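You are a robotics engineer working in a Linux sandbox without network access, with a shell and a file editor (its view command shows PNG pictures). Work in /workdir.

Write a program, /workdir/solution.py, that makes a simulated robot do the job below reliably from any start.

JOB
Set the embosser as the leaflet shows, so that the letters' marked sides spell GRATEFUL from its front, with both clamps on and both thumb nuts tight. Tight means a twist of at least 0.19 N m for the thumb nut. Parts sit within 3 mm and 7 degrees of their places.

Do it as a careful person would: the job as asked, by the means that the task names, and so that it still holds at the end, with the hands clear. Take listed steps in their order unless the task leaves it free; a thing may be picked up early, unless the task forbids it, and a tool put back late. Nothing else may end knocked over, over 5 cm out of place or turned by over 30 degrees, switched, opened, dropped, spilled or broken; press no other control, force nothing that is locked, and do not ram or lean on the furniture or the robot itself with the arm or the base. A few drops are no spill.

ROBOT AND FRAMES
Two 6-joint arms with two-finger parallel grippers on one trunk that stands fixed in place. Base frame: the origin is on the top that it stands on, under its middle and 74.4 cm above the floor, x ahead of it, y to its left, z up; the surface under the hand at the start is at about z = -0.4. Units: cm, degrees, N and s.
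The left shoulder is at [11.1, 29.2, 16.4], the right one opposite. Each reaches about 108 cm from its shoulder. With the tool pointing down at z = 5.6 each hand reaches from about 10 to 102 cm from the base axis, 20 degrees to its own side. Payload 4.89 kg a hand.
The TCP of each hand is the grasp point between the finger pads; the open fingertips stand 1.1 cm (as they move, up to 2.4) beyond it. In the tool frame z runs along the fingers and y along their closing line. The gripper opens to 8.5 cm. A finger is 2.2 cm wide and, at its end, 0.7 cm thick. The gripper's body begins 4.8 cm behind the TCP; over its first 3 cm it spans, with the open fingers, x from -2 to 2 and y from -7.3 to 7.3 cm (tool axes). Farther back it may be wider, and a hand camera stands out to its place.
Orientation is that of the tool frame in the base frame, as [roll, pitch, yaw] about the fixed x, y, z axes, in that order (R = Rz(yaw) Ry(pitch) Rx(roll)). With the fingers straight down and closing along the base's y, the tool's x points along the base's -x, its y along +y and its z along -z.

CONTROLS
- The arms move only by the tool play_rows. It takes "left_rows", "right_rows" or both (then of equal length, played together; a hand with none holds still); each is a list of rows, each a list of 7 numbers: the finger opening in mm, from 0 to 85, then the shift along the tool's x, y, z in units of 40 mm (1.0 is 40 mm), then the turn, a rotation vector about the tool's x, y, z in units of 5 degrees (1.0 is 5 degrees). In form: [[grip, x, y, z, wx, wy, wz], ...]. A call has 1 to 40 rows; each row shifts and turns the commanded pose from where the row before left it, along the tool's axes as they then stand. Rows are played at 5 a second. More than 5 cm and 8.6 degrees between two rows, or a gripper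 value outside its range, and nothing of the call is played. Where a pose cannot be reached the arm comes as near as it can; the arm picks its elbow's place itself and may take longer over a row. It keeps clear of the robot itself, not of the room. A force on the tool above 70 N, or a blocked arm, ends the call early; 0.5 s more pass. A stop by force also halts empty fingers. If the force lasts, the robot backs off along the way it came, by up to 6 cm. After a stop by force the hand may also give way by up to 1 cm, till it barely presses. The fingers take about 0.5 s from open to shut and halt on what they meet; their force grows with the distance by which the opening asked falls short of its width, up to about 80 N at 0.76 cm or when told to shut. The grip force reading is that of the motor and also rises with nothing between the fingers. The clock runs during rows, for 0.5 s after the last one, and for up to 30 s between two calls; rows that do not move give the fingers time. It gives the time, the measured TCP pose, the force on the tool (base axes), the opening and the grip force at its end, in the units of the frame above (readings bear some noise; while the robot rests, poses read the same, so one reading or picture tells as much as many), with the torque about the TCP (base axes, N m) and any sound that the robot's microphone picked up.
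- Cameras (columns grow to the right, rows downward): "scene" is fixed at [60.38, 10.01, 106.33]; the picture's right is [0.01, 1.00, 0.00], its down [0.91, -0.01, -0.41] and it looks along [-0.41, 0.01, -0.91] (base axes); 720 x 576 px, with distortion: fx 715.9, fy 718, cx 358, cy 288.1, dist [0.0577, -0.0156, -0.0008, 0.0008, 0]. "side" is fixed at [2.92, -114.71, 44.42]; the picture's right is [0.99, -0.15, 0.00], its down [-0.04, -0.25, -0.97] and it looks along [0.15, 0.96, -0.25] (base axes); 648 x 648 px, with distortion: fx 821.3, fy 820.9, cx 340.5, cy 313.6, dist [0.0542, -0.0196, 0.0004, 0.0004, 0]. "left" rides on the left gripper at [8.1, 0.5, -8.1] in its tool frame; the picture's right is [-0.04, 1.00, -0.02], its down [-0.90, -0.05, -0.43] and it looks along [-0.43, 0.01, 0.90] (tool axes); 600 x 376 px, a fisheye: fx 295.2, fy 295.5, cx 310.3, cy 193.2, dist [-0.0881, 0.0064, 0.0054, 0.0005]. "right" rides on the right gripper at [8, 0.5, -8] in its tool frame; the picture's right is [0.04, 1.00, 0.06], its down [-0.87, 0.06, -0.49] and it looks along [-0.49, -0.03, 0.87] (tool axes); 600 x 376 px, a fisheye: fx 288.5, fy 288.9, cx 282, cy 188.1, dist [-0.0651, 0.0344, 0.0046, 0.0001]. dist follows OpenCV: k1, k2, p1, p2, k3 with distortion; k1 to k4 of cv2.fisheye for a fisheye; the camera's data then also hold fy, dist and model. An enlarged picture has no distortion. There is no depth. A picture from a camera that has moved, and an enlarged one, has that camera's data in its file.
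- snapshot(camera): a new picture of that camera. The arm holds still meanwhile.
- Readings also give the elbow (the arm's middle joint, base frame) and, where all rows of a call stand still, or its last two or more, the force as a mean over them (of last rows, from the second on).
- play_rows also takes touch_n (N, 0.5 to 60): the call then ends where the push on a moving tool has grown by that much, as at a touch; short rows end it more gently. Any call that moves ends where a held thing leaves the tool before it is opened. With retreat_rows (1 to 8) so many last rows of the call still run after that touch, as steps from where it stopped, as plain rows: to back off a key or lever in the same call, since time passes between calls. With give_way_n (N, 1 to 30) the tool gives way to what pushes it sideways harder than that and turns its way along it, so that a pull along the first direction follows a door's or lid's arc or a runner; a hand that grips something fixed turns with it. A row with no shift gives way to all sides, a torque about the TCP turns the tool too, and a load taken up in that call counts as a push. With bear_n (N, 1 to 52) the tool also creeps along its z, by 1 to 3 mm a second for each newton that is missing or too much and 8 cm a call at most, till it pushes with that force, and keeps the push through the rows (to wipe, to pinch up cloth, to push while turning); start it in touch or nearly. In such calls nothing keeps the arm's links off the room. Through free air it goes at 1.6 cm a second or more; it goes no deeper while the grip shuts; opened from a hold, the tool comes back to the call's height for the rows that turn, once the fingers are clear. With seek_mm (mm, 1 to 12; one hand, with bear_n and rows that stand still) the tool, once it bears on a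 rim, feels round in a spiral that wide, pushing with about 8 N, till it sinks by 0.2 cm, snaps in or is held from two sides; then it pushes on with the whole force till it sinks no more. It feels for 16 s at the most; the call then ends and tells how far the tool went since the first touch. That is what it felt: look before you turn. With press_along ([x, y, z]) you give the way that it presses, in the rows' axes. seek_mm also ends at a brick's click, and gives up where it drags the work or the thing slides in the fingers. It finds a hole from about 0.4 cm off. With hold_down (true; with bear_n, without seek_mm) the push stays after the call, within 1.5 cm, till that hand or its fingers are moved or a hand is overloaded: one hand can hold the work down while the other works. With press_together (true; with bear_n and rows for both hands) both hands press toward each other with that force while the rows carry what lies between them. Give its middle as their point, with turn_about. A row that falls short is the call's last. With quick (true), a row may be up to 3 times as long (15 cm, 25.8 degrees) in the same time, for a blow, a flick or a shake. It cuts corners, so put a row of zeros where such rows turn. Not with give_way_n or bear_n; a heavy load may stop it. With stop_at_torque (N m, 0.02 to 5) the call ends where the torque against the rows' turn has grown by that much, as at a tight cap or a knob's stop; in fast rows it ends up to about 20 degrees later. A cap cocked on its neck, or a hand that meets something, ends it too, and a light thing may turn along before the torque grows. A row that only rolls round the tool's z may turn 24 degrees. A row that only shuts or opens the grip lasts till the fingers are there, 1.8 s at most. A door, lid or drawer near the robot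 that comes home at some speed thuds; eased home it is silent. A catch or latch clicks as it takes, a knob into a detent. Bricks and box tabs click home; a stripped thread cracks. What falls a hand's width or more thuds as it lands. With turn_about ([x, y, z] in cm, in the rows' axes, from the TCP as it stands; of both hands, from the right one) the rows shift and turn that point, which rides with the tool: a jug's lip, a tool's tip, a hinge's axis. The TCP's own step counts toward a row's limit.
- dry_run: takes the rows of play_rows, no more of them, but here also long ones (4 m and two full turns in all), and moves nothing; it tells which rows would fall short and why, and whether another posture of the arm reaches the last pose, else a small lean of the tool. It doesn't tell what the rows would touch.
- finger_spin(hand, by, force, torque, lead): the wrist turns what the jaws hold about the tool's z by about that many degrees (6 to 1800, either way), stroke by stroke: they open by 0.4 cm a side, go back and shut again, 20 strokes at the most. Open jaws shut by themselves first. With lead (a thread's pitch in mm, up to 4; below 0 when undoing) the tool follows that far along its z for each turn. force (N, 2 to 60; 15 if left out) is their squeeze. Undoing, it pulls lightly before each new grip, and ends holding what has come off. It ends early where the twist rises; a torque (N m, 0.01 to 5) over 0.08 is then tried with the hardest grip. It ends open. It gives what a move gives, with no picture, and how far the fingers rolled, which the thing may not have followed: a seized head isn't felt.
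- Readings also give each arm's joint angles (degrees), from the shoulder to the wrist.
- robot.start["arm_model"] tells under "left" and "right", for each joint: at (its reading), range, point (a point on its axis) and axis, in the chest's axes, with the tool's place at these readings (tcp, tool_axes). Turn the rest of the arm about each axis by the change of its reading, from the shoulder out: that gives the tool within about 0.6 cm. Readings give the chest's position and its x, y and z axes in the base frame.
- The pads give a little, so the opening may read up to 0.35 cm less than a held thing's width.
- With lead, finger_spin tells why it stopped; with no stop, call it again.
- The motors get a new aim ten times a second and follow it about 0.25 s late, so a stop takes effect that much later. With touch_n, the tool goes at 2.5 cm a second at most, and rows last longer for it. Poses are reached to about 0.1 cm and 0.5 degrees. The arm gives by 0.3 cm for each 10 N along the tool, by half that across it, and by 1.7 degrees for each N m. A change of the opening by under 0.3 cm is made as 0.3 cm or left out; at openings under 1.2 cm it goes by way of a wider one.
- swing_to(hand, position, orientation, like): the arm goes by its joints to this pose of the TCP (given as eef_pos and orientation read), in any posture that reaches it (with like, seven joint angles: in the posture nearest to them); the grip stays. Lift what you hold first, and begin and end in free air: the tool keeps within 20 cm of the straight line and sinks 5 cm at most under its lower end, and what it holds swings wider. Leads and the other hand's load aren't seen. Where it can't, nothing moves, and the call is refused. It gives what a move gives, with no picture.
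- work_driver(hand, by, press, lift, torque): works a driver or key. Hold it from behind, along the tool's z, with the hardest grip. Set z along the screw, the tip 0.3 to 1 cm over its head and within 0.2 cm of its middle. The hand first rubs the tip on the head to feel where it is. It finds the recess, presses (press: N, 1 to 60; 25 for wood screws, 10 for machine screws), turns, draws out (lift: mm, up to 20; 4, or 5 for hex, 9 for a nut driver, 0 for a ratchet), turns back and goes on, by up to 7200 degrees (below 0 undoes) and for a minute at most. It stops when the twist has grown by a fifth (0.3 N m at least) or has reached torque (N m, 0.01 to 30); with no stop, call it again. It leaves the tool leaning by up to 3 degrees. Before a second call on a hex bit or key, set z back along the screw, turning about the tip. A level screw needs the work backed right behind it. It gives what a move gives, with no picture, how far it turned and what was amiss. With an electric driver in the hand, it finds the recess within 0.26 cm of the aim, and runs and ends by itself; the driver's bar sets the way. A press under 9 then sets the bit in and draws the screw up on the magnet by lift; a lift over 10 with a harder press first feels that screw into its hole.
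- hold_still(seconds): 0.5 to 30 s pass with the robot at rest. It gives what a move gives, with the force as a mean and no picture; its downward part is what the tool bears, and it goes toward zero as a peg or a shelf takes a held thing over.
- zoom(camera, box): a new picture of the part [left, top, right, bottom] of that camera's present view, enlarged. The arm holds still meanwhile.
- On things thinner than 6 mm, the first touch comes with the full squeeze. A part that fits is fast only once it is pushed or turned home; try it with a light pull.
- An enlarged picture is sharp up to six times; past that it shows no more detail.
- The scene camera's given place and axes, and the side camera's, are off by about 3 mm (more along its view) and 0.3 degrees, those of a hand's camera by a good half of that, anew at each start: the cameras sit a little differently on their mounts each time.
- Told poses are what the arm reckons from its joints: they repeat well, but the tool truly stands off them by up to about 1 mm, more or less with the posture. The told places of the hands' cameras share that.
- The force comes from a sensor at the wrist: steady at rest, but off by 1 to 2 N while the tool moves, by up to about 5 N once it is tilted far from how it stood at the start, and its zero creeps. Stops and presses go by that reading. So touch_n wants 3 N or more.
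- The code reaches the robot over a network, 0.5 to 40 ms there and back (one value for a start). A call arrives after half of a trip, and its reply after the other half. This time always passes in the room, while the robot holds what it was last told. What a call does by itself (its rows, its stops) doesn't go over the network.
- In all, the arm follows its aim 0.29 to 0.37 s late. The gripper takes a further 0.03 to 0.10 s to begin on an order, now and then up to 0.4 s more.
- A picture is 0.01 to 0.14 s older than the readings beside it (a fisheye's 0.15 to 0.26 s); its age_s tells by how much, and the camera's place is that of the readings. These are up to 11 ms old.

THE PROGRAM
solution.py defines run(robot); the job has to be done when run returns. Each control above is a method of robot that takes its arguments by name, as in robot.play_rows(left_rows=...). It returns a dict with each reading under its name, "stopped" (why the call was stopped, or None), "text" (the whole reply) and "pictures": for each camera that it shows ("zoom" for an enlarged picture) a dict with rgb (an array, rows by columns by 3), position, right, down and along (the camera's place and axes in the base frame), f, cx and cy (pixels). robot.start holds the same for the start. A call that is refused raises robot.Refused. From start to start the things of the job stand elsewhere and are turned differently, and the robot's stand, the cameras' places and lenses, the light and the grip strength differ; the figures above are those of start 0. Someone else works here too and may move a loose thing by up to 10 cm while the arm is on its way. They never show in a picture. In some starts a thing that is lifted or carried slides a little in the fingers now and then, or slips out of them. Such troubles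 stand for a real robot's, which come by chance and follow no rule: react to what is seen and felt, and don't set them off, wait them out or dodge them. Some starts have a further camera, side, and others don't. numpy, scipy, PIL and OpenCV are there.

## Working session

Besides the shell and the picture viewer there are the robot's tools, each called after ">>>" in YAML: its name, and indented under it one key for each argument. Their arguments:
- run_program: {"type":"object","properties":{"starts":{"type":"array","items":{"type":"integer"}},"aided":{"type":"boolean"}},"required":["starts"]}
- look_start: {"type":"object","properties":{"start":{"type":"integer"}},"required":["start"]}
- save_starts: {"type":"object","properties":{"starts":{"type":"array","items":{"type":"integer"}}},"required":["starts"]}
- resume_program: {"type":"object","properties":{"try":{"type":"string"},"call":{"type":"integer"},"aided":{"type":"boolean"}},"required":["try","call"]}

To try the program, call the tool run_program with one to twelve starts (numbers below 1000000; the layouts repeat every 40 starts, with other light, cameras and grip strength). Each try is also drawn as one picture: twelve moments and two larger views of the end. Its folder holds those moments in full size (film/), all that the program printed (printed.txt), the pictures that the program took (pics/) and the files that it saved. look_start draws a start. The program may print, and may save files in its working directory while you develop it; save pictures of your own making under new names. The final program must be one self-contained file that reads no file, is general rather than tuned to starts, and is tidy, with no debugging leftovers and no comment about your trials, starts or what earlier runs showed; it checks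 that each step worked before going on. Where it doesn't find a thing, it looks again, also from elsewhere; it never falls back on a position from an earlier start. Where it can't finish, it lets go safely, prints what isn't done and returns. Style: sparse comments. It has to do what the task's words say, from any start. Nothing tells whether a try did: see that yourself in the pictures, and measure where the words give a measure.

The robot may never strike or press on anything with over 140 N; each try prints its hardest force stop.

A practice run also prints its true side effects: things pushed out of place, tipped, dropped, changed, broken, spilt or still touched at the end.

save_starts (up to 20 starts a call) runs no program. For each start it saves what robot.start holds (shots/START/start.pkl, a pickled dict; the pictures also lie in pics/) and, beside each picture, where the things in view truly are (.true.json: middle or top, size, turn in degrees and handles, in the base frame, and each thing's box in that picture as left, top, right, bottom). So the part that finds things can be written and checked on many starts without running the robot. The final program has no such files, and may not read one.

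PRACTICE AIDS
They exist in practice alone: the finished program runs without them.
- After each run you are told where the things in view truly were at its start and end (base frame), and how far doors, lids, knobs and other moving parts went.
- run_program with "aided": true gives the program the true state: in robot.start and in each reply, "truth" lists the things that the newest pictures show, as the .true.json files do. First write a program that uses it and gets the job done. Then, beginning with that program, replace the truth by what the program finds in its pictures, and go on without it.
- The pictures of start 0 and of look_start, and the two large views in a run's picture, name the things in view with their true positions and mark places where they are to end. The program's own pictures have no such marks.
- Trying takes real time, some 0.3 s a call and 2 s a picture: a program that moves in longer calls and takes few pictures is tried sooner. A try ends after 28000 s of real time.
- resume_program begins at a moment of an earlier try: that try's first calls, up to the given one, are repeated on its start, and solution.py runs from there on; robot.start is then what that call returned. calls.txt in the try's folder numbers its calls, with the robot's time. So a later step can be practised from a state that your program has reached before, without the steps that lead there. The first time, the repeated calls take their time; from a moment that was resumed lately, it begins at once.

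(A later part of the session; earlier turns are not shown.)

```bash
cd /workdir && ls -la src dev && wc -l src/*.py && cat build.sh && cat dev/hooks.py && cat dev/lib.py
```

```text
dev:
total 464
drwxr-xr-x  2 agent agent   4096 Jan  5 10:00 .
drwxr-xr-x 11 agent agent   4096 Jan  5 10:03 ..
-rw-r--r--  1 agent agent   3734 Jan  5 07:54 base0.py
-rw-r--r--  1 agent agent   1138 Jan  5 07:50 cam.py
-rw-r--r--  1 agent agent 313284 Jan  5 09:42 cands.pkl
-rw-r--r--  1 agent agent    708 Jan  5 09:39 cands.py
-rw-r--r--  1 agent agent    800 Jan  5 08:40 clutter.py
-rw-r--r--  1 agent agent   1698 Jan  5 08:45 feas.py
-rw-r--r--  1 agent agent    766 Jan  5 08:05 fix7.pkl
-rw-r--r--  1 agent agent    800 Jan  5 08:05 fix7b.pkl
-rw-r--r--  1 agent agent   1367 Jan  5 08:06 fix7c.pkl
-rw-r--r--  1 agent agent   5875 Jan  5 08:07 fix7d.pkl
-rw-r--r--  1 agent agent    800 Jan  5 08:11 grip.py
-rw-r--r--  1 agent agent   1261 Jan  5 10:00 groundtest.py
-rw-r--r--  1 agent agent   1114 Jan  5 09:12 heldtest.py
-rw-r--r--  1 agent agent    684 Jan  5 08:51 hooks.py
-rw-r--r--  1 agent agent   3619 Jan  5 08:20 letters.pkl
-rw-r--r--  1 agent agent   5412 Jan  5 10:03 lib.py
-rw-r--r--  1 agent agent    608 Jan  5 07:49 mont.py
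-rw-r--r--  1 agent agent   1821 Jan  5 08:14 nominal.py
-rw-r--r--  1 agent agent   1408 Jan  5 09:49 paddims.py
-rw-r--r--  1 agent agent   1692 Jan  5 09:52 padtest.py
-rw-r--r--  1 agent agent   2106 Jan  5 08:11 partdims.py
-rw-r--r--  1 agent agent   1583 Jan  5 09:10 partdims2.py
-rw-r--r--  1 agent agent   1130 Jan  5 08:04 raildims.py
-rw-r--r--  1 agent agent   1894 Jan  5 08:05 raildims2.py
-rw-r--r--  1 agent agent   1781 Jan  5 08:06 raildims3.py
-rw-r--r--  1 agent agent   1262 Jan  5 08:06 raildims4.py
-rw-r--r--  1 agent agent   7429 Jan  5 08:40 rails.pkl
-rw-r--r--  1 agent agent    485 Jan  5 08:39 railtest.py
-rw-r--r--  1 agent agent    448 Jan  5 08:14 scales.npy
-rw-r--r--  1 agent agent    448 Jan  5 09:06 scales2.npy
-rw-r--r--  1 agent agent   1095 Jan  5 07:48 stats.py
-rw-r--r--  1 agent agent    709 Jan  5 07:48 stats2.py
-rw-r--r--  1 agent agent    710 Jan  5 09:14 stocktest.py
-rw-r--r--  1 agent agent    778 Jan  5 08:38 stripe.py
-rw-r--r--  1 agent agent    538 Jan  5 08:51 traytest.py

src:
total 116
drwxr-xr-x  2 agent agent  4096 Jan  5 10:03 .
drwxr-xr-x 11 agent agent  4096 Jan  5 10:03 ..
-rw-r--r--  1 agent agent  2691 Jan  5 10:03 10_geom.py
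-rw-r--r--  1 agent agent  3094 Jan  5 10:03 20_view.py
-rw-r--r--  1 agent agent 11957 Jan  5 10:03 30_shape.py
-rw-r--r--  1 agent agent  7864 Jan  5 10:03 40_models.py
-rw-r--r--  1 agent agent  9340 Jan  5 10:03 45_finder.py
-rw-r--r--  1 agent agent  1948 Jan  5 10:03 48_hand.py
-rw-r--r--  1 agent agent 12608 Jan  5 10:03 50_arm.py
-rw-r--r--  1 agent agent  3183 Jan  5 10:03 60_grasp.py
-rw-r--r--  1 agent agent  2922 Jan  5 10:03 65_ground.py
-rw-r--r--  1 agent agent 15951 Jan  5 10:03 70_bench.py
-rw-r--r--  1 agent agent  7448 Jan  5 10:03 75_plan.py
-rw-r--r--  1 agent agent 13394 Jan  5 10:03 80_job.py
  103 src/10_geom.py
   70 src/20_view.py
  221 src/30_shape.py
  147 src/40_models.py
  178 src/45_finder.py
   46 src/48_hand.py
  254 src/50_arm.py
   64 src/60_grasp.py
   51 src/65_ground.py
  300 src/70_bench.py
  149 src/75_plan.py
  267 src/80_job.py
 1850 total
#!/bin/bash
cd /workdir
if [ "$1" = final ]; then cat src/*.py | grep -v '#DEV' > solution.py; else cat src/*.py dev/hooks.py $1 > solution.py; fi
python3 -m py_compile solution.py && wc -l solution.py


import pickle, time
KEPT = []
def note(*a): print(*[(np.round(x, 2).tolist() if isinstance(x, np.ndarray) else round(float(x), 3)) if isinstance(x, (float, np.ndarray, np.floating)) else x for x in a])
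def keep(tag, **k):
    if 'view' in k:
        v = k.pop('view'); k['cam'] = {a: b for a, b in v.data.items() if a != 'rgb'}; k['campose'] = v.pose; k['sum'] = int(v.rgb.sum())
    if 'part' in k:
        p = k.pop('part'); k['kind'] = p.kind; k['pose'] = p.pose
    KEPT.append((tag, k)); pickle.dump(KEPT, open('kept.pkl', 'wb'))
def finish(missing):
    print(' ' * 2500, 'MISSING', missing, 'troubles', sum(t == 'trouble' for t, _ in KEPT), 'cpu %.0f' % time.process_time())
import glob,json,pickle,sys,os
for _f in sorted(glob.glob('/workdir/src/*.py')): exec(compile(open(_f).read(),_f,'exec'))
def pic(f):
    c=json.load(open(f[:-4]+'.json')); c['rgb']=cv2.imread(f)[:,:,::-1].copy()
    for k in('position','right','down','along'): c[k]=np.array(c[k])
    return c
def draw(view,shape,pose,spacing=0.15,scale=1.0,im=None,col=(0,0,255),screens=()):
    im=view.rgb[:,:,::-1].copy() if im is None else im
    for p in visible_edges(view,shape,pose,spacing,screens)[1]: cv2.circle(im,(int(round(p[0]*16)),int(round(p[1]*16))),12,col,-1,cv2.LINE_AA,4)
    return im
def mont(ims,cols,out='/workdir/view/a.png',sc=1.0,labels=None):
    ims=[cv2.resize(i,None,fx=sc,fy=sc,interpolation=cv2.INTER_AREA) for i in ims]
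    h=max(i.shape[0] for i in ims); w=max(i.shape[1] for i in ims); rows=(len(ims)+cols-1)//cols
    M=np.zeros((rows*h,cols*w,3),np.uint8)
    for k,i in enumerate(ims):
        r,c=divmod(k,cols); M[r*h:r*h+i.shape[0],c*w:c*w+i.shape[1]]=i if i.ndim==3 else i[...,None]
        if labels: cv2.putText(M,str(labels[k]),(c*w+3,r*h+13),0,0.42,(0,255,0),1)
    cv2.imwrite(out,M)
def fit_dims(groups,make,dims,pose0,reaches,spacing,fixes=None,free_fix=True,frozen=()):
    """groups: list of view lists (one per camera)."""
    from scipy.optimize import least_squares
    keys=[k for k in dims if k not in frozen]; nd=len(keys)
    x=np.r_[[dims[k] for k in keys],np.zeros(10*len(groups))]; x0=x.copy()
    def unpack(x):
        d=dict(dims); d.update(zip(keys,x[:nd])); out=[]
        for g in range(len(groups)):
            v=x[nd+10*g:nd+10*g+10]; p0=pose0[g] if isinstance(pose0,list) else pose0
            out.append((shift(*v[:3])@p0@turn(z=v[3]),(np.eye(4) if fixes is None else fixes[g])@(shift(*v[4:7])@turn(*v[7:]) if free_fix else np.eye(4))))
        return d,out
    ref=make(dims)
    def pts(shape,eye):
        out=[];tan=[]
        def L(s):
            lines=list(s.lines)
            for x,y,r,z0,z1 in s.cylinders:
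                sp=np.degrees(np.arccos(r/max(level_gap(eye,(x,y)),r)))
                for sg in(-1,1):
                    side=np.array([x,y,0])+r*toward(heading(eye-[x,y,0])+sg*sp); lines.append((side+z0*UP,side+z1*UP))
            return lines
        for (a,b),(c,d) in zip(L(shape),L(ref)):
            n=max(int(np.linalg.norm(d-c)/spacing),1); out.append(a+np.outer((np.arange(n)+.75)/(n+.5),b-a)); tan.append(np.tile(unit(b-a),(n,1)))
        for (x,y,r,z),rr in zip(shape.rings,ref.rings):
            an=np.linspace(0,2*np.pi,max(int(6.28*rr[2]/spacing),20),endpoint=False); sp=np.stack([np.cos(an),np.sin(an),0*an],1)
            out.append([x,y,z]+r*sp); tan.append(np.cross(UP,sp))
        return np.concatenate(out),np.concatenate(tan)
    for reach in reaches:
        d,st=unpack(x); sh=make(d); obs=[]
        for g,views in enumerate(groups):
            pose,fix=st[g]
            for v in views:
                v.pose=v.told@fix; eye=apply(invert(pose),v.eye); P,T=pts(sh,eye)
                px=v.project(apply(pose,P)); run=v.project(apply(pose,P+.01*T))-px
                keep=v.inside(px,5)&~sh.hides(P,eye)&(np.linalg.norm(run,axis=1)>.0025*v.pixels_per_cm(pose[:3,3]))
                n=unit(run[keep])@[[0,1],[-1,0]]; span=max(2,reach*v.pixels_per_cm(apply(pose,P[keep].mean(0))))
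                o,c=edge_offsets(v,px[keep],n,span); obs.append((g,v,eye,keep,n/span,px[keep]+o[:,None]*n,c))
        def res(x):
            d,st=unpack(x); sh=make(d)
            return np.concatenate([((v.project(apply(st[g][0],pts(sh,eye)[0][keep]),v.told@st[g][1])-seen)*n).sum(1) for g,v,eye,keep,n,seen,c in obs])
        c=np.concatenate([o[-1] for o in obs]); r=res(x); J=np.stack([(res(x+e*1e-4)-r)/1e-4 for e in np.eye(len(x))],1); dx=0*x
        for w in(.8,.5,.35,.25,.25):
            W=c/(1+((r+J@dx)/w)**2)**2/w**2; dx=-np.linalg.solve((J.T*W)@J+10*np.eye(len(x)),(J.T*W)@r+10*(x-x0))
        x=x+dx; share=np.mean(c*np.exp(-((r+J@dx)/.6)**4))
    d,st=unpack(x)
    print('share %.2f'%share,{k:round(float(v),3) for k,v in d.items()})
    for p,f in st: print(np.round(p[:3,3],3),round(heading(p[:3,0]),2),'fix',np.round(f[:3,3],3),np.round(turn_of(f),2))
    return d,st
def truth(s):
    th={}
    for f in glob.glob(f'/workdir/shots/{s%40}/pics/*.true.json'):
        for t in json.load(open(f))['things']: th[(t['name'],tuple(t.get('centre',t.get('top',[]))))]=t
    return list(th.values())
def kind_of(t):
    n=t['name']; return n[7].upper() if n.startswith('letter') else 'clamp' if n=='end clamp' else 'nut' if n=='thumb nut' else None
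def note(*a): print(*[np.round(x,3) if isinstance(x,(float,np.ndarray,np.floating)) else x for x in a])
def keep(*a,**k): pass
def kept(run,tag=None):
    run=glob.glob(f'/workdir/runs/{run:03d}_*')[0] if isinstance(run,int) else run
    K=pickle.load(open(run+'/kept.pkl','rb')); idx=run+'/sums.pkl'; idx='/tmp/sums_'+os.path.basename(run)
    if not os.path.exists(idx): pickle.dump({int(cv2.imread(f).sum()):f for f in glob.glob(run+'/pics/*.png')},open(idx,'wb'))
    S=pickle.load(open(idx,'rb')); out=[]
    for t,k in K:
        if tag and t not in tag.split(): continue
        if 'cam' in k:
            if k['sum'] not in S: continue
            k['file']=S[k['sum']]; v=View(dict(k['cam'],rgb=cv2.imread(k['file'])[:,:,::-1])); v.pose=k['campose']; k['view']=v
        k['tag']=t; k['start']=int(run.split('start')[-1]); out.append(k)
    return out
```

```bash
cd /workdir && cat src/10_geom.py src/20_view.py src/30_shape.py
```

```text
"""Sets the embosser: clamp, G R A T E F U L, clamp, two thumb nuts. Units are cm and degrees."""
import functools
import itertools
from collections import Counter
from dataclasses import dataclass, replace

import cv2
import numpy as np
from scipy import ndimage
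from scipy.optimize import least_squares
from scipy.spatial.transform import Rotation

UP = np.array([0.0, 0.0, 1.0])
YELLOW = np.array([0.5, 0.5, -1.0])


class Trouble(Exception):
    """A step did not work out, but may be tried again."""


class Lost(Exception):
    """The job cannot go on."""


# ---------------------------------------------------------------- geometry

def unit(v):
    return v / (np.linalg.norm(v, axis=-1, keepdims=True) + 1e-12)


def wrap(angle):
    return (angle + 180.0) % 360.0 - 180.0


def heading(v):
    return np.degrees(np.arctan2(v[1], v[0]))


def toward(angle):
    return np.array([np.cos(np.radians(angle)), np.sin(np.radians(angle)), 0.0])


def frame(axes, origin):
    pose = np.eye(4)
    pose[:3, :3], pose[:3, 3] = axes, origin
    return pose


def shift(x=0.0, y=0.0, z=0.0):
    return frame(np.eye(3), [x, y, z])


def turn(x=0.0, y=0.0, z=0.0):
    return frame(cv2.Rodrigues(np.radians([float(x), float(y), float(z)]))[0], 0.0)


def nudges(xs=(0,), ys=(0,), zs=(0,)):
    return [shift(*step) for step in itertools.product(xs, ys, zs)]


def invert(pose):
    return frame(pose[:3, :3].T, -pose[:3, :3].T @ pose[:3, 3])


def apply(pose, points):
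    return np.asarray(points, float) @ pose[:3, :3].T + pose[:3, 3]


def turn_of(pose):
    return Rotation.from_matrix(pose[:3, :3]).as_rotvec(degrees=True)


def lean_of(tool):
    return np.degrees(np.arccos(np.clip(-tool[2, 2], -1, 1)))


def level_gap(a, b):
    return float(np.hypot(a[0] - b[0], a[1] - b[1]))


def pose_error(a, b):
    """The shift and turn from one pose to another; five degrees count as a centimetre."""
    change = invert(a) @ b
    return np.r_[change[:3, 3], turn_of(change) / 5]


def pose_gap(a, b):
    return np.linalg.norm(pose_error(a, b))


def nearest_on(poses, pose):
    """The pose on the line through the poses that is nearest to the given one."""
    options = [poses[0]]
    for a, b in zip(poses, poses[1:]):
        leg = pose_error(a, b)
        part = leg * np.clip(pose_error(a, pose) @ leg / (leg @ leg + 1e-12), 0, 1)
        options.append(a @ shift(*part[:3]) @ turn(*5 * part[3:]))
    return min(options, key=lambda option: pose_gap(option, pose))


def pointing_down(position, yaw, lean=0.0):
    """Tool pose with the camera toward yaw; a positive lean tips the wrist away from that side."""
    return shift(*position) @ turn(z=yaw) @ turn(x=180) @ turn(y=lean)


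# ---------------------------------------------------------------- pictures

class View:
    """A picture with its camera; `fix` corrects the told camera pose."""

    def __init__(self, picture, fix=np.eye(4)):
        self.data = picture
        self.rgb = np.ascontiguousarray(picture["rgb"], np.uint8)
        axes = np.stack([picture[k] for k in ("right", "down", "along")], 1)
        self.pose = frame(Rotation.from_matrix(axes).as_matrix(), picture["position"]) @ fix
        self.focal = picture["f"]
        self.size = np.array(self.rgb.shape[1::-1])
        self.smoothed = {}

    @property
    def eye(self):
        return self.pose[:3, 3]

    def project(self, points, pose=None):
        local = apply(invert(self.pose if pose is None else pose), points)
        x, y, z = local[..., 0], local[..., 1], local[..., 2]
        k = self.data.get("dist")
        if self.data.get("model") == "fisheye":
            r = np.hypot(x, y) + 1e-9
            t = np.arctan2(r, z)
            gain = t * np.polyval([k[3], k[2], k[1], k[0], 1.0], np.minimum(t * t, 1.5)) / r
            a, b = x * gain, y * gain
        else:
            a, b = x / np.maximum(z, 0.01), y / np.maximum(z, 0.01)
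            if k is not None:
                r2 = np.minimum(a * a + b * b, 1.0)
                gain = np.polyval([k[4], k[1], k[0], 1.0], r2)
                a, b = (a * gain + 2 * k[2] * a * b + k[3] * (r2 + 2 * a * a),
                        b * gain + 2 * k[3] * a * b + k[2] * (r2 + 2 * b * b))
        return np.stack([self.focal * a + self.data["cx"],
                         self.data.get("fy", self.focal) * b + self.data["cy"]], -1)

    def inside(self, pixels, margin=0.0):
        return np.all((pixels >= margin) & (pixels <= self.size - 1 - margin), -1)

    def pixels_per_cm(self, point):
        return self.focal / max(apply(invert(self.pose), point)[2], 1.0)

    def tone(self, blur):
        """Smoothed log intensities, in which edges count alike on dark and on bright things."""
        blur = round(2 * blur) / 2
        if blur not in self.smoothed:
            soft = cv2.GaussianBlur(self.rgb.astype(np.float32), (0, 0), blur)
            self.smoothed[blur] = np.log(soft + 25.0)
        return self.smoothed[blur]

    def colours(self, points):
        """The colours seen at a grid of points, and which of the points are in the picture."""
        pixels = self.project(points)
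        return sample(self.rgb, pixels).astype(np.float32), self.inside(pixels)


def sample(image, pixels):
    pixels = np.clip(pixels, -1e4, 1e4).astype(np.float32)
    return cv2.remap(image, pixels[..., 0], pixels[..., 1], cv2.INTER_LINEAR,
                     borderMode=cv2.BORDER_REPLICATE)


def level_grid(centre, half_x, half_y, step):
    """Points of a level plane; the first index runs along x, the second along y."""
    nx, ny = int(round(half_x / step)), int(round(half_y / step))
    x, y = np.meshgrid(np.arange(-nx, nx + 1) * step, np.arange(-ny, ny + 1) * step, indexing="ij")
    return np.stack([x, y, np.zeros_like(x)], -1) + np.asarray(centre, float)


# ---------------------------------------------------------------- shapes and edge fitting

def corners(box):
    return np.array(list(itertools.product(*np.transpose(box))))


def outline(points):
    return [(points[i - 1], points[i]) for i in range(len(points))]


def line_points(a, b, spacing):
    count = max(int(round(np.linalg.norm(b - a) / spacing)), 1)
    return a + np.outer((np.arange(count) + 0.75) / (count + 0.5), b - a), np.tile(unit(b - a), (count, 1))


class Shape:
    """Boxes (low, high), upright cylinders (x, y, radius, z0, z1), and rings, lines and relief on their faces."""

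    def __init__(self, scale, boxes=(), cylinders=(), rings=(), lines=(), fillers=(), relief=()):
        boxes, fillers, lines, relief = (scale * np.reshape(pairs, (-1, 2, 3))
                                         for pairs in (boxes, fillers, lines, relief))
        self.relief = relief
        self.boxes = np.concatenate([boxes, fillers])
        self.cylinders = scale * np.reshape(cylinders, (-1, 5))
        self.rings = list(scale * np.reshape(rings, (-1, 4)))
        self.rings += [(x, y, r, z) for x, y, r, *ends in self.cylinders for z in ends]
        self.lines = list(lines)
        for box in boxes:
            self.lines += [corners(box)[[i, i | bit]] for i in range(8) for bit in (1, 2, 4) if not i & bit]
        self.sampled = {}
        self.points = np.concatenate([self.creases(0.25)[0], relief[:, 0]])
        self.low, self.high = self.points.min(0), self.points.max(0)
        self.middle = (self.low + self.high) / 2
        self.radius = np.linalg.norm(self.points - self.middle, axis=1).max()

    def creases(self, spacing):
        """Points on the fixed edges, with the edges' directions."""
        if spacing not in self.sampled:
            pieces = [line_points(a, b, spacing) for a, b in self.lines]
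            for x, y, r, z in self.rings:
                angles = np.linspace(0, 360, max(int(2 * np.pi * r / spacing), 12), endpoint=False)
                spokes = np.array([toward(angle) for angle in angles])
                pieces.append(([x, y, z] + r * spokes, np.cross(UP, spokes)))
            self.sampled[spacing] = np.concatenate(pieces, 1)
        return self.sampled[spacing]

    def edges(self, eye, spacing):
        """The creases, the cylinders' outlines, and the relief's edges except where their flank shows."""
        pieces = [self.creases(spacing)]
        starts, ends = self.relief[:, 0], self.relief[:, 1]
        facing = (np.cross(unit(ends - starts), UP) * unit(eye - starts)).sum(1)
        pieces += [line_points(a, b, spacing) for a, b in self.relief[facing < 0.12]]
        for x, y, r, z0, z1 in self.cylinders:
            spread = np.degrees(np.arccos(r / max(level_gap(eye, (x, y)), r)))
            for sign in (-1, 1):
                side = np.array([x, y, 0]) + r * toward(heading(eye - [x, y, 0]) + sign * spread)
                pieces.append(line_points(side + z0 * UP, side + z1 * UP, spacing))
        return np.concatenate(pieces, 1)

    def hides(self, points, eye, inset=0.01):
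        """Which of the points lie behind the shape, seen from the eye."""
        ray = eye - points + 1e-9
        hidden = np.zeros(points.shape[:-1], bool)
        for low, high in self.boxes:
            a, b = (low + inset - points) / ray, (high - inset - points) / ray
            hidden |= np.maximum(np.minimum(a, b).max(-1), 0) < np.minimum(np.maximum(a, b).min(-1), 1)
        for x, y, r, z0, z1 in self.cylinders:
            away = points[..., :2] - [x, y]
            square = (ray[..., :2] ** 2).sum(-1)
            nearest = -(away * ray[..., :2]).sum(-1) / square
            chord = nearest ** 2 - ((away ** 2).sum(-1) - (r - inset) ** 2) / square
            half = np.sqrt(np.maximum(chord, 0))
            a, b = (z0 + inset - points[..., 2]) / ray[..., 2], (z1 - inset - points[..., 2]) / ray[..., 2]
            enter = np.maximum(np.maximum(np.minimum(a, b), nearest - half), 0)
            hidden |= enter < np.minimum(np.maximum(a, b), nearest + half)
        return hidden


def screened(places, eye, screens):
    """Which of the places are hidden by one of the screens, given as (shape, pose)."""
    hidden = np.zeros(places.shape[:-1], bool)
    for shape, pose in screens:
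        hidden |= shape.hides(apply(invert(pose), places), apply(invert(pose), eye))
    return hidden


def visible_edges(view, shape, pose, spacing, screens=()):
    """Edge points that show in the view: their places on the shape, their pixels and their normals."""
    eye = apply(invert(pose), view.eye)
    edges = shape.edges(eye, spacing)
    points, tangents = edges[:, view.inside(view.project(apply(pose, edges[0])), 4)]
    places = apply(pose, points)
    pixels = view.project(places)
    run = view.project(apply(pose, points + 0.01 * tangents)) - pixels
    keep = np.linalg.norm(run, axis=1) * np.linalg.norm(places - view.eye, axis=1) > 0.0025 * view.focal
    keep &= ~screened(places, view.eye, [(shape, pose), *screens])
    return points[keep], pixels[keep], unit(run[keep]) @ [[0, 1], [-1, 0]]


def edge_offsets(view, pixels, normals, reach):
    """How far along each normal the picture's edge lies, in pixels, and how clear it is."""
    if not len(pixels):
        return np.zeros(0), np.zeros(0)
    step = max(0.5, reach / 16)
    steps = np.arange(-np.ceil(reach / step) - 2, np.ceil(reach / step) + 3) * step
    line = pixels[:, None] + steps[:, None] * normals[:, None]
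    sideways = (normals @ [[0, -1], [1, 0]])[:, None]
    tone = view.tone(max(1.0, step))
    profile = np.mean([sample(tone, line + k * sideways) for k in (-4, -2, 0, 2, 4)], 0)
    slope = np.linalg.norm(profile[:, 2:] - profile[:, :-2], axis=2) / (2 * step) * max(1.0, step)
    before, here, after = slope[:, :-2], slope[:, 1:-1], slope[:, 2:]
    clear = here ** 2 / (here ** 2 + 0.03 ** 2) * ((here >= before) & (here > after))
    best = np.argmax(clear * here ** 0.25 * np.exp(-(steps[2:-2] / reach) ** 2), 1)
    at = np.arange(len(best)), best
    between = 0.5 * (before[at] - after[at]) / np.minimum(before[at] - 2 * here[at] + after[at], -1e-9)
    return steps[2:-2][best] + step * np.clip(between, -1, 1), clear[at]


def fit_edges(views, shape, start, pivot, spread, reaches, screens=()):
    """Moves a shape's edges onto those in the pictures.

    The shape shifts and turns in the pivot's frame, by about as much as spread gives for each of the six
    ways; reaches tells how far edges are sought in each round. Returns the pose and the share of edge
    points that found their edge.
    """
    free = np.flatnonzero(spread)
    basis = np.diag(np.asarray(spread, float))[free]
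    local = invert(pivot) @ start

    def pose_at(values):
        change = values @ basis
        return pivot @ shift(*change[:3]) @ turn(*change[3:]) @ local

    def misses(found, values):
        pose = pose_at(values)
        return np.concatenate([((view.project(apply(pose, points)) - seen) * normals).sum(1)
                               for view, points, normals, seen, _ in found])

    values, share = np.zeros(len(free)), 0.0
    for reach in reaches:
        pose, found = pose_at(values), []
        for view in views:
            points, pixels, normals = visible_edges(view, shape, pose, 0.08, screens)
            if len(points) > 20:
                span = max(reach * view.pixels_per_cm(apply(pose, points.mean(0))), 2.0)
                offsets, clear = edge_offsets(view, pixels, normals, span)
                found.append((view, points, normals / span, pixels + offsets[:, None] * normals, clear))
        if not found:
            return pose, 0.0
        clear = np.concatenate([entry[-1] for entry in found])
        miss = misses(found, values)
        slopes = np.stack([(misses(found, values + nudge) - miss) / 1e-3 for nudge in 1e-3 * np.eye(len(free))], 1)
        change = np.zeros(len(free))
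        for width in (0.8, 0.5, 0.35, 0.25, 0.25):
            weights = clear / (1 + ((miss + slopes @ change) / width) ** 2) ** 2 / width ** 2
            change = -np.linalg.solve((slopes.T * weights) @ slopes + 4 * np.eye(len(free)),
                                      (slopes.T * weights) @ miss + 4 * values)
        values = values + change
        share = float(np.mean(clear * np.exp(-((miss + slopes @ change) / 0.6) ** 4)))
    return pose_at(values), share


def best_fit(views, shape, start, pivot, changes, spread, screens=()):
    """The best of the fits that begin at these changes of the pose, given in the pivot's frame."""
    fits = [fit_edges(views, shape, pivot @ change @ invert(pivot) @ start, pivot @ shift(*change[:3, 3]),
                      spread, (0.2, 0.14, 0.1, 0.07, 0.05), screens) for change in changes]
    return fit_edges(views, shape, max(fits, key=lambda fit: fit[1])[0], pivot, spread, (0.05,), screens)


def edge_field(view, centre, half, step):
    """The picture's edges on a level square, as vectors of twice their angle."""
    pixels = view.project(level_grid(centre, half, half, step / 2))
    tone = sample(view.tone(max(1.0, 0.3 * step * view.pixels_per_cm(centre))), pixels)
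    slopes = [slope - cv2.GaussianBlur(slope, (0, 0), 4) for slope in np.gradient(tone, axis=(0, 1))]
    doubled = ((slopes[0] + 1j * slopes[1]) ** 2).sum(2) * view.inside(pixels, 2)
    doubled /= cv2.dilate(np.abs(doubled), np.ones((9, 9))) / 3 + np.abs(doubled) + 0.02 ** 2
    return cv2.GaussianBlur(np.dstack([doubled.real, doubled.imag]).astype(np.float32), (0, 0), 1.3)[::2, ::2]


def search(views, shape, poses, half, step, rises=(0.0,), count=1):
    """Slides the poses over a level square; gives the (score, pose) at which the edges match best."""
    centre = np.mean([apply(pose, shape.middle) for pose in poses], 0)
    span = int(half / step)
    arm = int(1.3 * shape.radius / step) + 1
    slack = int(np.abs(rises).max() / step) + 1
    fields = [edge_field(view, centre, (span + arm + slack) * step, step) for view in views]
    leans = [np.clip((centre - view.eye)[:2] / (view.eye - centre)[2], -1, 1) for view in views]
    best = np.full((2 * span + 1, 2 * span + 1), -1.0, np.float32)
    chosen = np.zeros(best.shape, int)
    for index, pose in enumerate(poses):
        scores = np.zeros((len(rises), *best.shape), np.float32)
        for view, edges, lean in zip(views, fields, leans):
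            eye = apply(invert(pose), view.eye)
            points, tangents = shape.edges(eye, max(1.5 * step, shape.radius / 40))
            shown = ~shape.hides(points, eye)
            rays = apply(pose, [points[shown], points[shown] + 0.01 * tangents[shown]]) - view.eye
            cast = (view.eye - centre + rays * (centre - view.eye)[2] / rays[..., 2:])[..., :2]
            run = (cast[1] - cast[0]) @ [1, 1j]
            doubled = -run ** 2 / (np.abs(run) + 1e-9) / np.abs(run).sum()
            stencil = np.zeros((2 * arm + 1, 2 * arm + 1, 2), np.float32)
            cells = np.clip(np.rint(cast[0] / step).astype(int) + arm, 0, 2 * arm)
            np.add.at(stencil, tuple(cells.T), np.stack([doubled.real, doubled.imag], 1))
            match = cv2.matchTemplate(edges, stencil, cv2.TM_CCORR) / len(views)
            for score, rise in zip(scores, rises):
                i, j = np.rint(slack + lean * rise / step).astype(int)
                score += match[i:i + len(best), j:j + len(best)]
        for level, score in enumerate(scores):
            chosen[score > best] = index * len(rises) + level
            best = np.maximum(best, score)
    found = []
    for i, j in peaks(best, 1.2 / step, count):
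        index, level = divmod(chosen[i, j], len(rises))
        found.append((float(best[i, j]), shift((i - span) * step, (j - span) * step, rises[level]) @ poses[index]))
    return found


def peaks(scores, gap, count):
    cells = np.argwhere(scores == ndimage.maximum_filter(scores, 2 * int(gap) + 1))
    return cells[np.argsort(-scores[tuple(cells.T)])[:count]]
```

```bash
cd /workdir && cat src/40_models.py src/45_finder.py
```

```text
# ---------------------------------------------------------------- the embosser and its parts
# Sizes are nominal; one scale, measured on the rail, applies to all of them.
# Rail: x runs to the right as seen from the front, z = 0 is the channel's floor.
# Letter: the marked side and the top of the glyph face -y. Clamp: the hole is at the origin, the block at +x.

WORD = "GRATEFUL"
WIDTHS = {"G": 1.85, "R": 1.65, "A": 1.95, "T": 1.55, "E": 1.45, "F": 1.35, "U": 1.75, "L": 1.25,
          "P": 1.55, "K": 1.65}
GLYPHS = {  # outlines in tenths of a millimetre, with the metal on their left; a slash starts a hole
    "G": "-70,-29 -50,-52 -23,-67 23,-73 41,-70 73,-60 74,-31 26,-46 -10,-43 -26,-34 -38,-20 -44,0 -39,19 "
         "-25,34 -10,43 20,47 44,43 45,23 15,23 15,-3 77,-3 77,60 45,70 12,73 -22,67 -51,52 -70,30 -77,0",
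    "R": "-67,-73 -4,-71 20,-59 29,-48 33,-28 25,-7 12,4 25,17 67,73 28,73 -6,27 -16,17 -35,14 -35,73 -67,73 "
         "/ -35,-47 -35,-13 -13,-15 -3,-21 0,-32 -6,-43 -14,-46",
    "A": "-82,73 -11,-73 11,-73 82,73 49,73 28,32 -28,32 -49,73 / 16,6 0,-25 -16,6",
    "T": "-62,-73 62,-73 62,-46 15,-46 15,73 -15,73 -15,-46 -62,-46",
    "E": "-55,-73 54,-73 54,-46 -21,-46 -21,-14 51,-14 51,13 -21,13 -21,46 55,46 55,73 -55,73",
    "F": "52,-73 52,-46 -16,-46 -16,-17 52,-17 52,10 -16,10 -16,73 -52,73 -52,-73",
    "U": "-73,-73 -40,-73 -39,27 -25,41 0,47 25,41 39,27 40,-73 73,-73 73,15 68,39 53,58 29,69 0,73 -29,69 "
         "-53,58 -68,39 -73,15",
    "L": "-48,-73 -18,-73 -18,46 48,46 48,73 -48,73",
    "P": "25,-70 45,-60 56,-47 60,-31 56,-12 45,1 24,11 -24,14 -24,73 -60,73 -60,-73 0,-73 / -24,-46 -24,-13 "
         "8,-14 21,-23 22,-36 12,-45",
    "K": "-64,-67 -37,-67 -37,-17 14,-67 50,-67 -12,-3 64,67 24,67 -37,12 -37,67 -64,67",
}
HALF_DEPTH = 0.9
LETTER_HEIGHT = 2.45
FACE_HEIGHT = 2.6
TONGUE_HEIGHT = 1.0
BLOCK_START, BLOCK_END, BLOCK_HEIGHT = 2.5, 4.0, 2.2
NUT_RADIUS, NUT_HEIGHT = 1.29, 1.25
STUD_X, STUD_HEIGHT = 10.505, 2.145
RAIL_HEIGHT, WALL_HEIGHT = 1.58, 0.786
RAIL_HALF = np.array([12.5, 3.48])
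STRIPE_LENGTH, STRIPE_Y = 13.04, -2.794
TRAY_FLOOR = 0.43


def rectangle(half_x, half_y, z, y=0.0):
    return [(-half_x, y - half_y, z), (half_x, y - half_y, z), (half_x, y + half_y, z), (-half_x, y + half_y, z)]


def glyph_loops(letter):
    return [np.array([pair.split(",") for pair in loop.split()], float) / 100 for loop in GLYPHS[letter].split("/")]


@functools.cache
def rail_shape(scale):
    boxes = [((*-RAIL_HALF, -RAIL_HEIGHT), (*RAIL_HALF, -0.08))]
    lines = outline(rectangle(STRIPE_LENGTH / 2, 0.247, 0.02, STRIPE_Y))
    cylinders, rings, walls = [], [], []
    tab = 0.446 - RAIL_HEIGHT
    for side in (-1, 1):
        section = [(1.722, 0), (1.722, WALL_HEIGHT), (1.055, WALL_HEIGHT), (0.936, 0.645), (0.936, 0)]
        ends = [[(x, side * y, z) for y, z in section] for x in (-12.11, 12.11)]
        lines += [*zip(*ends), *outline(ends[0]), *outline(ends[1])]
        walls += [np.sort([ends[0][0], ends[1][i]], 0) for i in (2, 3)]
        boxes.append(np.sort([(side * 12.5, -1.165, -RAIL_HEIGHT), (side * 14.7, 1.165, tab)], 0))
        cylinders += [(side * STUD_X, 0, 0.298, 0, STUD_HEIGHT - 0.135), (side * 13.68, 0, 0.456, tab, tab + 0.31)]
        rings.append((side * STUD_X, 0, 0.195, STUD_HEIGHT))
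    return Shape(scale, boxes, cylinders, rings, lines, walls)


def part_shape(kind, scale):
    if kind == "clamp":
        half = HALF_DEPTH - 0.02
        return Shape(scale, [((-1.18, -half, 0), (BLOCK_START, half, TONGUE_HEIGHT)),
                             ((BLOCK_START, -half, 0), (BLOCK_END - 0.02, half, BLOCK_HEIGHT))],
                     rings=[(0, 0, 0.355, z) for z in (0, TONGUE_HEIGHT)])
    if kind == "nut":
        return Shape(scale, cylinders=[(0, 0, NUT_RADIUS, 0.09, NUT_HEIGHT - 0.09)],
                     rings=[(0, 0, r, z) for r in (0.328, NUT_RADIUS - 0.09) for z in (0, NUT_HEIGHT)])
    half = WIDTHS[kind] / 2
    relief = [line for loop in glyph_loops(kind) for line in outline([(x, y, FACE_HEIGHT) for x, y in loop])]
    return Shape(scale, [((-half, -HALF_DEPTH, 0), (half, HALF_DEPTH, LETTER_HEIGHT - 0.04))],
                 lines=outline(rectangle(half - 0.072, HALF_DEPTH - 0.072, LETTER_HEIGHT)), relief=relief)


def rests(kind):
    """The ways a part can lie, each with the number of quarter rolls that stand it up."""
    if kind == "nut":
        return [(turn(), 0), (turn(x=180), 0), (turn(x=90), 1)]
    sides = [(turn(), 0), (turn(x=90), 1), (turn(x=-90), 1), (turn(y=90), 1)]
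    if kind == "clamp":
        return sides + [(turn(y=-18) @ turn(x=180), 2)]
    return sides + [(turn(y=-90), 1), (turn(x=180), 2)]


def resting(shape, rest, place, yaw):
    pose = turn(z=yaw) @ rest @ shift(*-shape.middle)
    return shift(*place) @ shift(z=-apply(pose, shape.points)[:, 2].min()) @ pose


def flipped_nut(pose, scale):
    return pose @ shift(z=NUT_HEIGHT * scale) @ turn(x=180)


def stripe_places(view, centre, half_x, half_y):
    """Where red bars as long as the rail's stripe lie, as (middle, direction), the reddest first."""
    grid = level_grid(centre, half_x, half_y, 0.15)
    colours, shown = view.colours(grid)
    tone = np.log(cv2.GaussianBlur(colours, (0, 0), 1) + 25)
    ridge = cv2.morphologyEx(tone[..., 0] - tone[..., 1], cv2.MORPH_TOPHAT, np.ones((11, 11))) * shown
    bars = []
    for level in (0.2, 0.12):
        labels = ndimage.label(ridge > level, np.ones((3, 3)))[0]
        for label, window in enumerate(ndimage.find_objects(labels), 1):
            inside = labels[window] == label
            points = grid[window][inside]
            if len(points) > 100 and all(level_gap(points.mean(0), bar[1]) > 2 for bar in bars):
                spreads, axes = np.linalg.eigh(np.cov(points[:, :2].T))
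                width, length = np.sqrt(12 * np.abs(spreads))
                if width < 1.4 and 0.75 < length / STRIPE_LENGTH < 1.2:
                    bars.append((np.percentile(ridge[window][inside], 80), points.mean(0), heading(axes[:, 1])))
    return [bar[1:] for bar in sorted(bars, key=lambda bar: -bar[0])]


def match_rail(view, middle, direction):
    """The rail round a red bar, as (score, pose, scale)."""
    matches = []
    for scale in np.arange(0.88, 1.15, 0.02):
        poses = [shift(*middle) @ turn(z=direction + flip + skew) @ shift(y=-scale * STRIPE_Y)
                 for flip in (0, 180) for skew in (-1, 0, 1)]
        matches.append((*search([view], rail_shape(scale), poses, 1.2, 0.15)[0], scale))
    return max(matches, key=lambda match: match[0])


def measure_rail(views, pose, scale):
    """The rail's pose and scale, from close views of its left and right end and a rough guess."""
    shape, sights = rail_shape(scale), []
    for end, view in zip((-1, 1), views):
        guesses = [shift(z=z) @ pose @ turn(z=yaw) for z in np.arange(-2.0, 2.1, 0.4) for yaw in (-1, 0, 1)]
        _, rough = search([view], shape, guesses, 2.5, 0.1)[0]
        stud = shift(x=end * STUD_X * scale)
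        seen, share = best_fit([view], shape, rough, rough @ stud, nudges(ys=(-0.1, 0, 0.1), zs=(-0.2, 0.2)),
                               [0.3, 0.3, 0.5, 0, 0, 1])
        note('view share', share, seen[:3, 3], heading(seen[:3, 0]))  #DEV
        if share < 0.45:
            raise Trouble("the hand's camera did not make out the embosser")
        sights.append((seen @ stud)[:3, 3] - view.eye)
    # A larger rail farther off looks the same in one view; the way between the two views settles its size.
    baseline = (views[1].eye - views[0].eye) @ pose[:3, 0]
    growth = baseline / (2 * STUD_X * scale - (sights[1] - sights[0]) @ pose[:3, 0])
    left, right = (view.eye + growth * sight for view, sight in zip(views, sights))
    note('rail ends', left, right)  #DEV
    return shift(*(left + right) / 2) @ turn(z=heading(right - left)), growth * scale


# ---------------------------------------------------------------- finding parts

@dataclass(eq=False)
class Part:
    kind: str
    shape: Shape
    pose: np.ndarray
    score: float = 0.0
    inspected: bool = False     # measured from several sides

    @property
    def middle(self):
        return apply(self.pose, self.shape.middle)

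    @property
    def points(self):
        return apply(self.pose, self.shape.points)

    @property
    def rolls(self):
        return max(rests(self.kind), key=lambda rest: rest[0][2, :3] @ self.pose[2, :3])[1]

    def fitted(self, views, changes, spread, screens=(), axes=np.eye(3)):
        pose, share = best_fit(views, self.shape, self.pose, frame(axes, self.middle), changes, spread, screens)
        return replace(self, pose=pose, score=share)

    def slid_to(self, level, eye):
        """The part moved along the line of sight so that it stands at the level."""
        sight = apply(self.pose, [*self.shape.middle[:2], self.shape.high[2]]) - eye
        return replace(self, pose=shift(*sight * (level - self.points[:, 2].min()) / sight[2]) @ self.pose)

    def overlaps(self, others):
        for other in others:
            local = apply(invert(other.pose), np.r_[self.points, [self.middle]])
            if np.all((local > other.shape.low + 0.45) & (local < other.shape.high - 0.45), 1).any() \
                    or np.linalg.norm(self.middle - other.middle) < 1.0:
                return True
        return False


class Finder:
    """Finds and measures loose parts in pictures."""

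    CELL, PATCH = 0.11, 23
    YAWS = np.arange(0, 360, 7.5)

    def __init__(self, scale):
        self.scale = scale
        self.shapes = {kind: part_shape(kind, scale) for kind in [*WIDTHS, "clamp", "nut"]}
        self.ink = {}
        for letter in WIDTHS:
            ink = np.zeros((301, 301), np.float32)
            cv2.fillPoly(ink, [np.rint(100 * loop + 150).astype(np.int32) for loop in glyph_loops(letter)], 1.0)
            self.ink[letter] = cv2.GaussianBlur(ink, (0, 0), 5)
        reach = self.PATCH // 2 * self.CELL
        patch = level_grid([0, 0, 0], reach, reach, self.CELL)
        masks, stencils = [], []
        for letter, yaw in itertools.product(WIDTHS, self.YAWS):
            local = apply(turn(z=-yaw), patch)[..., :2]
            mask = np.all(np.abs(local) < self.face_half(letter), -1)
            ink = sample(self.ink[letter], 100 * local + 150)
            masks.append(mask.ravel())
            stencils.append(unit(((ink - ink[mask].mean()) * mask).ravel()))
        self.masks, self.stencils = np.float32(masks).T, np.float32(stencils).T

    @staticmethod
    def face_half(letter):
        return WIDTHS[letter] / 2 - 0.13, HALF_DEPTH - 0.13

    def part(self, kind, pose):
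        return Part(kind, self.shapes[kind], pose)

    def letter_guesses(self, view, floor, half):
        """Upright letters standing at the floor point's height, by their glyphs."""
        step, rim = self.CELL * self.scale, self.PATCH // 2
        grid = level_grid(floor + FACE_HEIGHT * self.scale * UP, half + rim * step, half + rim * step, step)
        pixels = view.project(grid)
        tone = sample(view.tone(max(1.0, 0.4 * step * view.pixels_per_cm(floor))), pixels)[..., :2].mean(2)
        contrast = cv2.blur(tone ** 2, (11, 11)) - cv2.blur(tone, (11, 11)) ** 2
        lively = (contrast > 0.1 ** 2) & ndimage.minimum_filter(view.inside(pixels), 17)
        lively, grid = lively[rim:-rim, rim:-rim], grid[rim:-rim, rim:-rim]
        patches = np.lib.stride_tricks.sliding_window_view(np.exp(tone - 5), (self.PATCH, self.PATCH))[lively]
        patches = patches.reshape(-1, self.PATCH ** 2)
        spread = patches ** 2 @ self.masks - (patches @ self.masks) ** 2 / self.masks.sum(0)
        matches = patches @ self.stencils / np.sqrt(spread + 0.1)
        best, rows = np.zeros(lively.shape), np.cumsum(lively).reshape(lively.shape) - 1
        best[lively] = matches.max(1)
        guesses = []
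        for i, j in peaks(best, 0.8 / step, 24):
            if best[i, j] > 0.55:
                for letter, scores in zip(WIDTHS, matches[rows[i, j]].reshape(len(WIDTHS), -1)):
                    if scores.max() > best[i, j] - 0.1:
                        pose = shift(*grid[i, j, :2], floor[2]) @ turn(z=self.YAWS[scores.argmax()])
                        guesses.append(self.part(letter, pose))
        return guesses

    def outline_guesses(self, view, kind, floor, half, count):
        yaws = [0] if kind == "nut" else np.arange(0, 360, 4)
        poses = [shift(*floor) @ turn(z=yaw) @ shift(x=-self.shapes[kind].middle[0]) for yaw in yaws]
        return [self.part(kind, pose) for _, pose in search([view], self.shapes[kind], poses, half, 0.12, count=count)]

    def likeness(self, view, part, screens=()):
        """How well the part's top shows its glyph or its hole, up to 1; None if the top is out of sight."""
        letter = part.kind in WIDTHS
        height = {"clamp": TONGUE_HEIGHT, "nut": NUT_HEIGHT}.get(part.kind, LETTER_HEIGHT)
        face = level_grid([0, 0, height], *(self.face_half(part.kind) if letter else (0.75, 0.75)), 0.04)
        places = apply(part.pose, self.scale * face)
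        colours, shown = view.colours(places)
        sight = unit(apply(invert(part.pose), view.eye) / self.scale - face)
        shown &= ~screened(places, view.eye, screens) & (sight[..., 2] > 0.4)
        if shown.mean() < 0.6:
            return None
        if not letter:
            odd = np.linalg.norm(colours - np.median(colours[shown], 0), axis=2)
            return correlation(odd[shown], np.hypot(face[..., 0], face[..., 1])[shown] < 0.34)
        # The glyph's flanks may look as bright as its top or as dark as its ground.
        layers = [sample(self.ink[part.kind], 100 * (face + sight * rise / np.maximum(sight[..., 2:], 0.4)) + 150)
                  for rise in np.linspace(0, FACE_HEIGHT - LETTER_HEIGHT, 3)]
        return max(correlation(colours[shown][:, :2].sum(1), np.maximum(layers[-1], flank * np.max(layers, 0))[shown])
                   for flank in (0, 0.5, 1))

    @staticmethod
    def right_colour(view, part):
        """Whether the part is dark grey or brass, as it should be, against what lies round it."""
        middle = view.project(part.middle)
        spokes = view.project(part.points) - middle
        inner, outer = sample(view.tone(1.5), middle + [0.8 * spokes, 1.6 * np.abs(spokes).max() * unit(spokes)])
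        yellow = np.percentile(inner @ YELLOW, 70) - np.percentile(outer @ YELLOW, 40)
        part.tint = yellow, np.median(inner) - np.percentile(outer, 70)  #DEV
        if part.kind == "clamp":
            return abs(yellow) < 0.2 and np.median(inner) < np.percentile(outer, 70) - 0.1
        return yellow > 0.3

    def standing(self, view, floor, half):
        """The upright parts in a square round the floor point."""
        guesses = self.letter_guesses(view, floor, half)
        for kind in ("clamp", "nut"):
            guesses += self.outline_guesses(view, kind, floor, half, 8)
        rated = []
        self.rated = []  #DEV
        for guess in guesses:
            part = guess.fitted([view], nudges(), [0.2, 0.2, 0, 0, 0, 5])
            likeness, letter = self.likeness(view, part) or 0.0, part.kind in WIDTHS
            self.rated.append((likeness, part))  #DEV
            if part.score > 0.42 and (likeness > 0.87 if letter else likeness > 0.7 and self.right_colour(view, part)):
                rated.append((likeness + 0.2 * part.score + letter, part))
        parts = []
        for _, part in sorted(rated, key=lambda entry: -entry[0]):
            if not repeats(part, parts):
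                parts.append(part)
        return parts

    def lying(self, views, kind, floor, half, rises, known):
        """The likeliest poses of a part that may lie any way up round the floor point, the best first."""
        shape = self.shapes[kind]
        guesses = []
        for rest, _ in rests(kind):
            poses = [resting(shape, rest, floor, yaw) for yaw in range(0, 360, 6 if kind == "clamp" else 10)]
            found = [(score, self.part(kind, pose)) for score, pose in search(views, shape, poses, half, 0.12, rises, 30)]
            guesses += [(score, part) for score, part in found if not part.overlaps(known)
                        and np.mean([self.right_colour(view, part) for view in views]) > 0.5][:2]
        screens = [(other.shape, other.pose) for other in known if level_gap(other.middle, floor) < half + 4]
        tilts = [turn()] + [turn(*14 * toward(angle)) for angle in range(0, 360, 90)]
        parts = [part.fitted(views, tilts, [0.3, 0.3, 0.3, 8, 8, 8], screens)
                 for _, part in sorted(guesses, key=lambda guess: -guess[0])[:6]]
        note('lying', kind, *[(round(g, 2)) for g, _ in sorted(guesses, key=lambda guess: -guess[0])[:6]], '|', *[f'{p.score:.2f}/{p.rolls}@{p.middle[0]:.1f},{p.middle[1]:.1f}' for p in parts])  #DEV
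        return sorted(parts, key=lambda part: -part.score)


def correlation(a, b):
    return float(unit(a - a.mean()) @ unit(b - b.mean()))


def repeats(part, others):
    """Whether the part takes the room of another, or is a letter that is there already."""
    return part.overlaps(others) or part.kind in WIDTHS and any(other.kind == part.kind for other in others)
```

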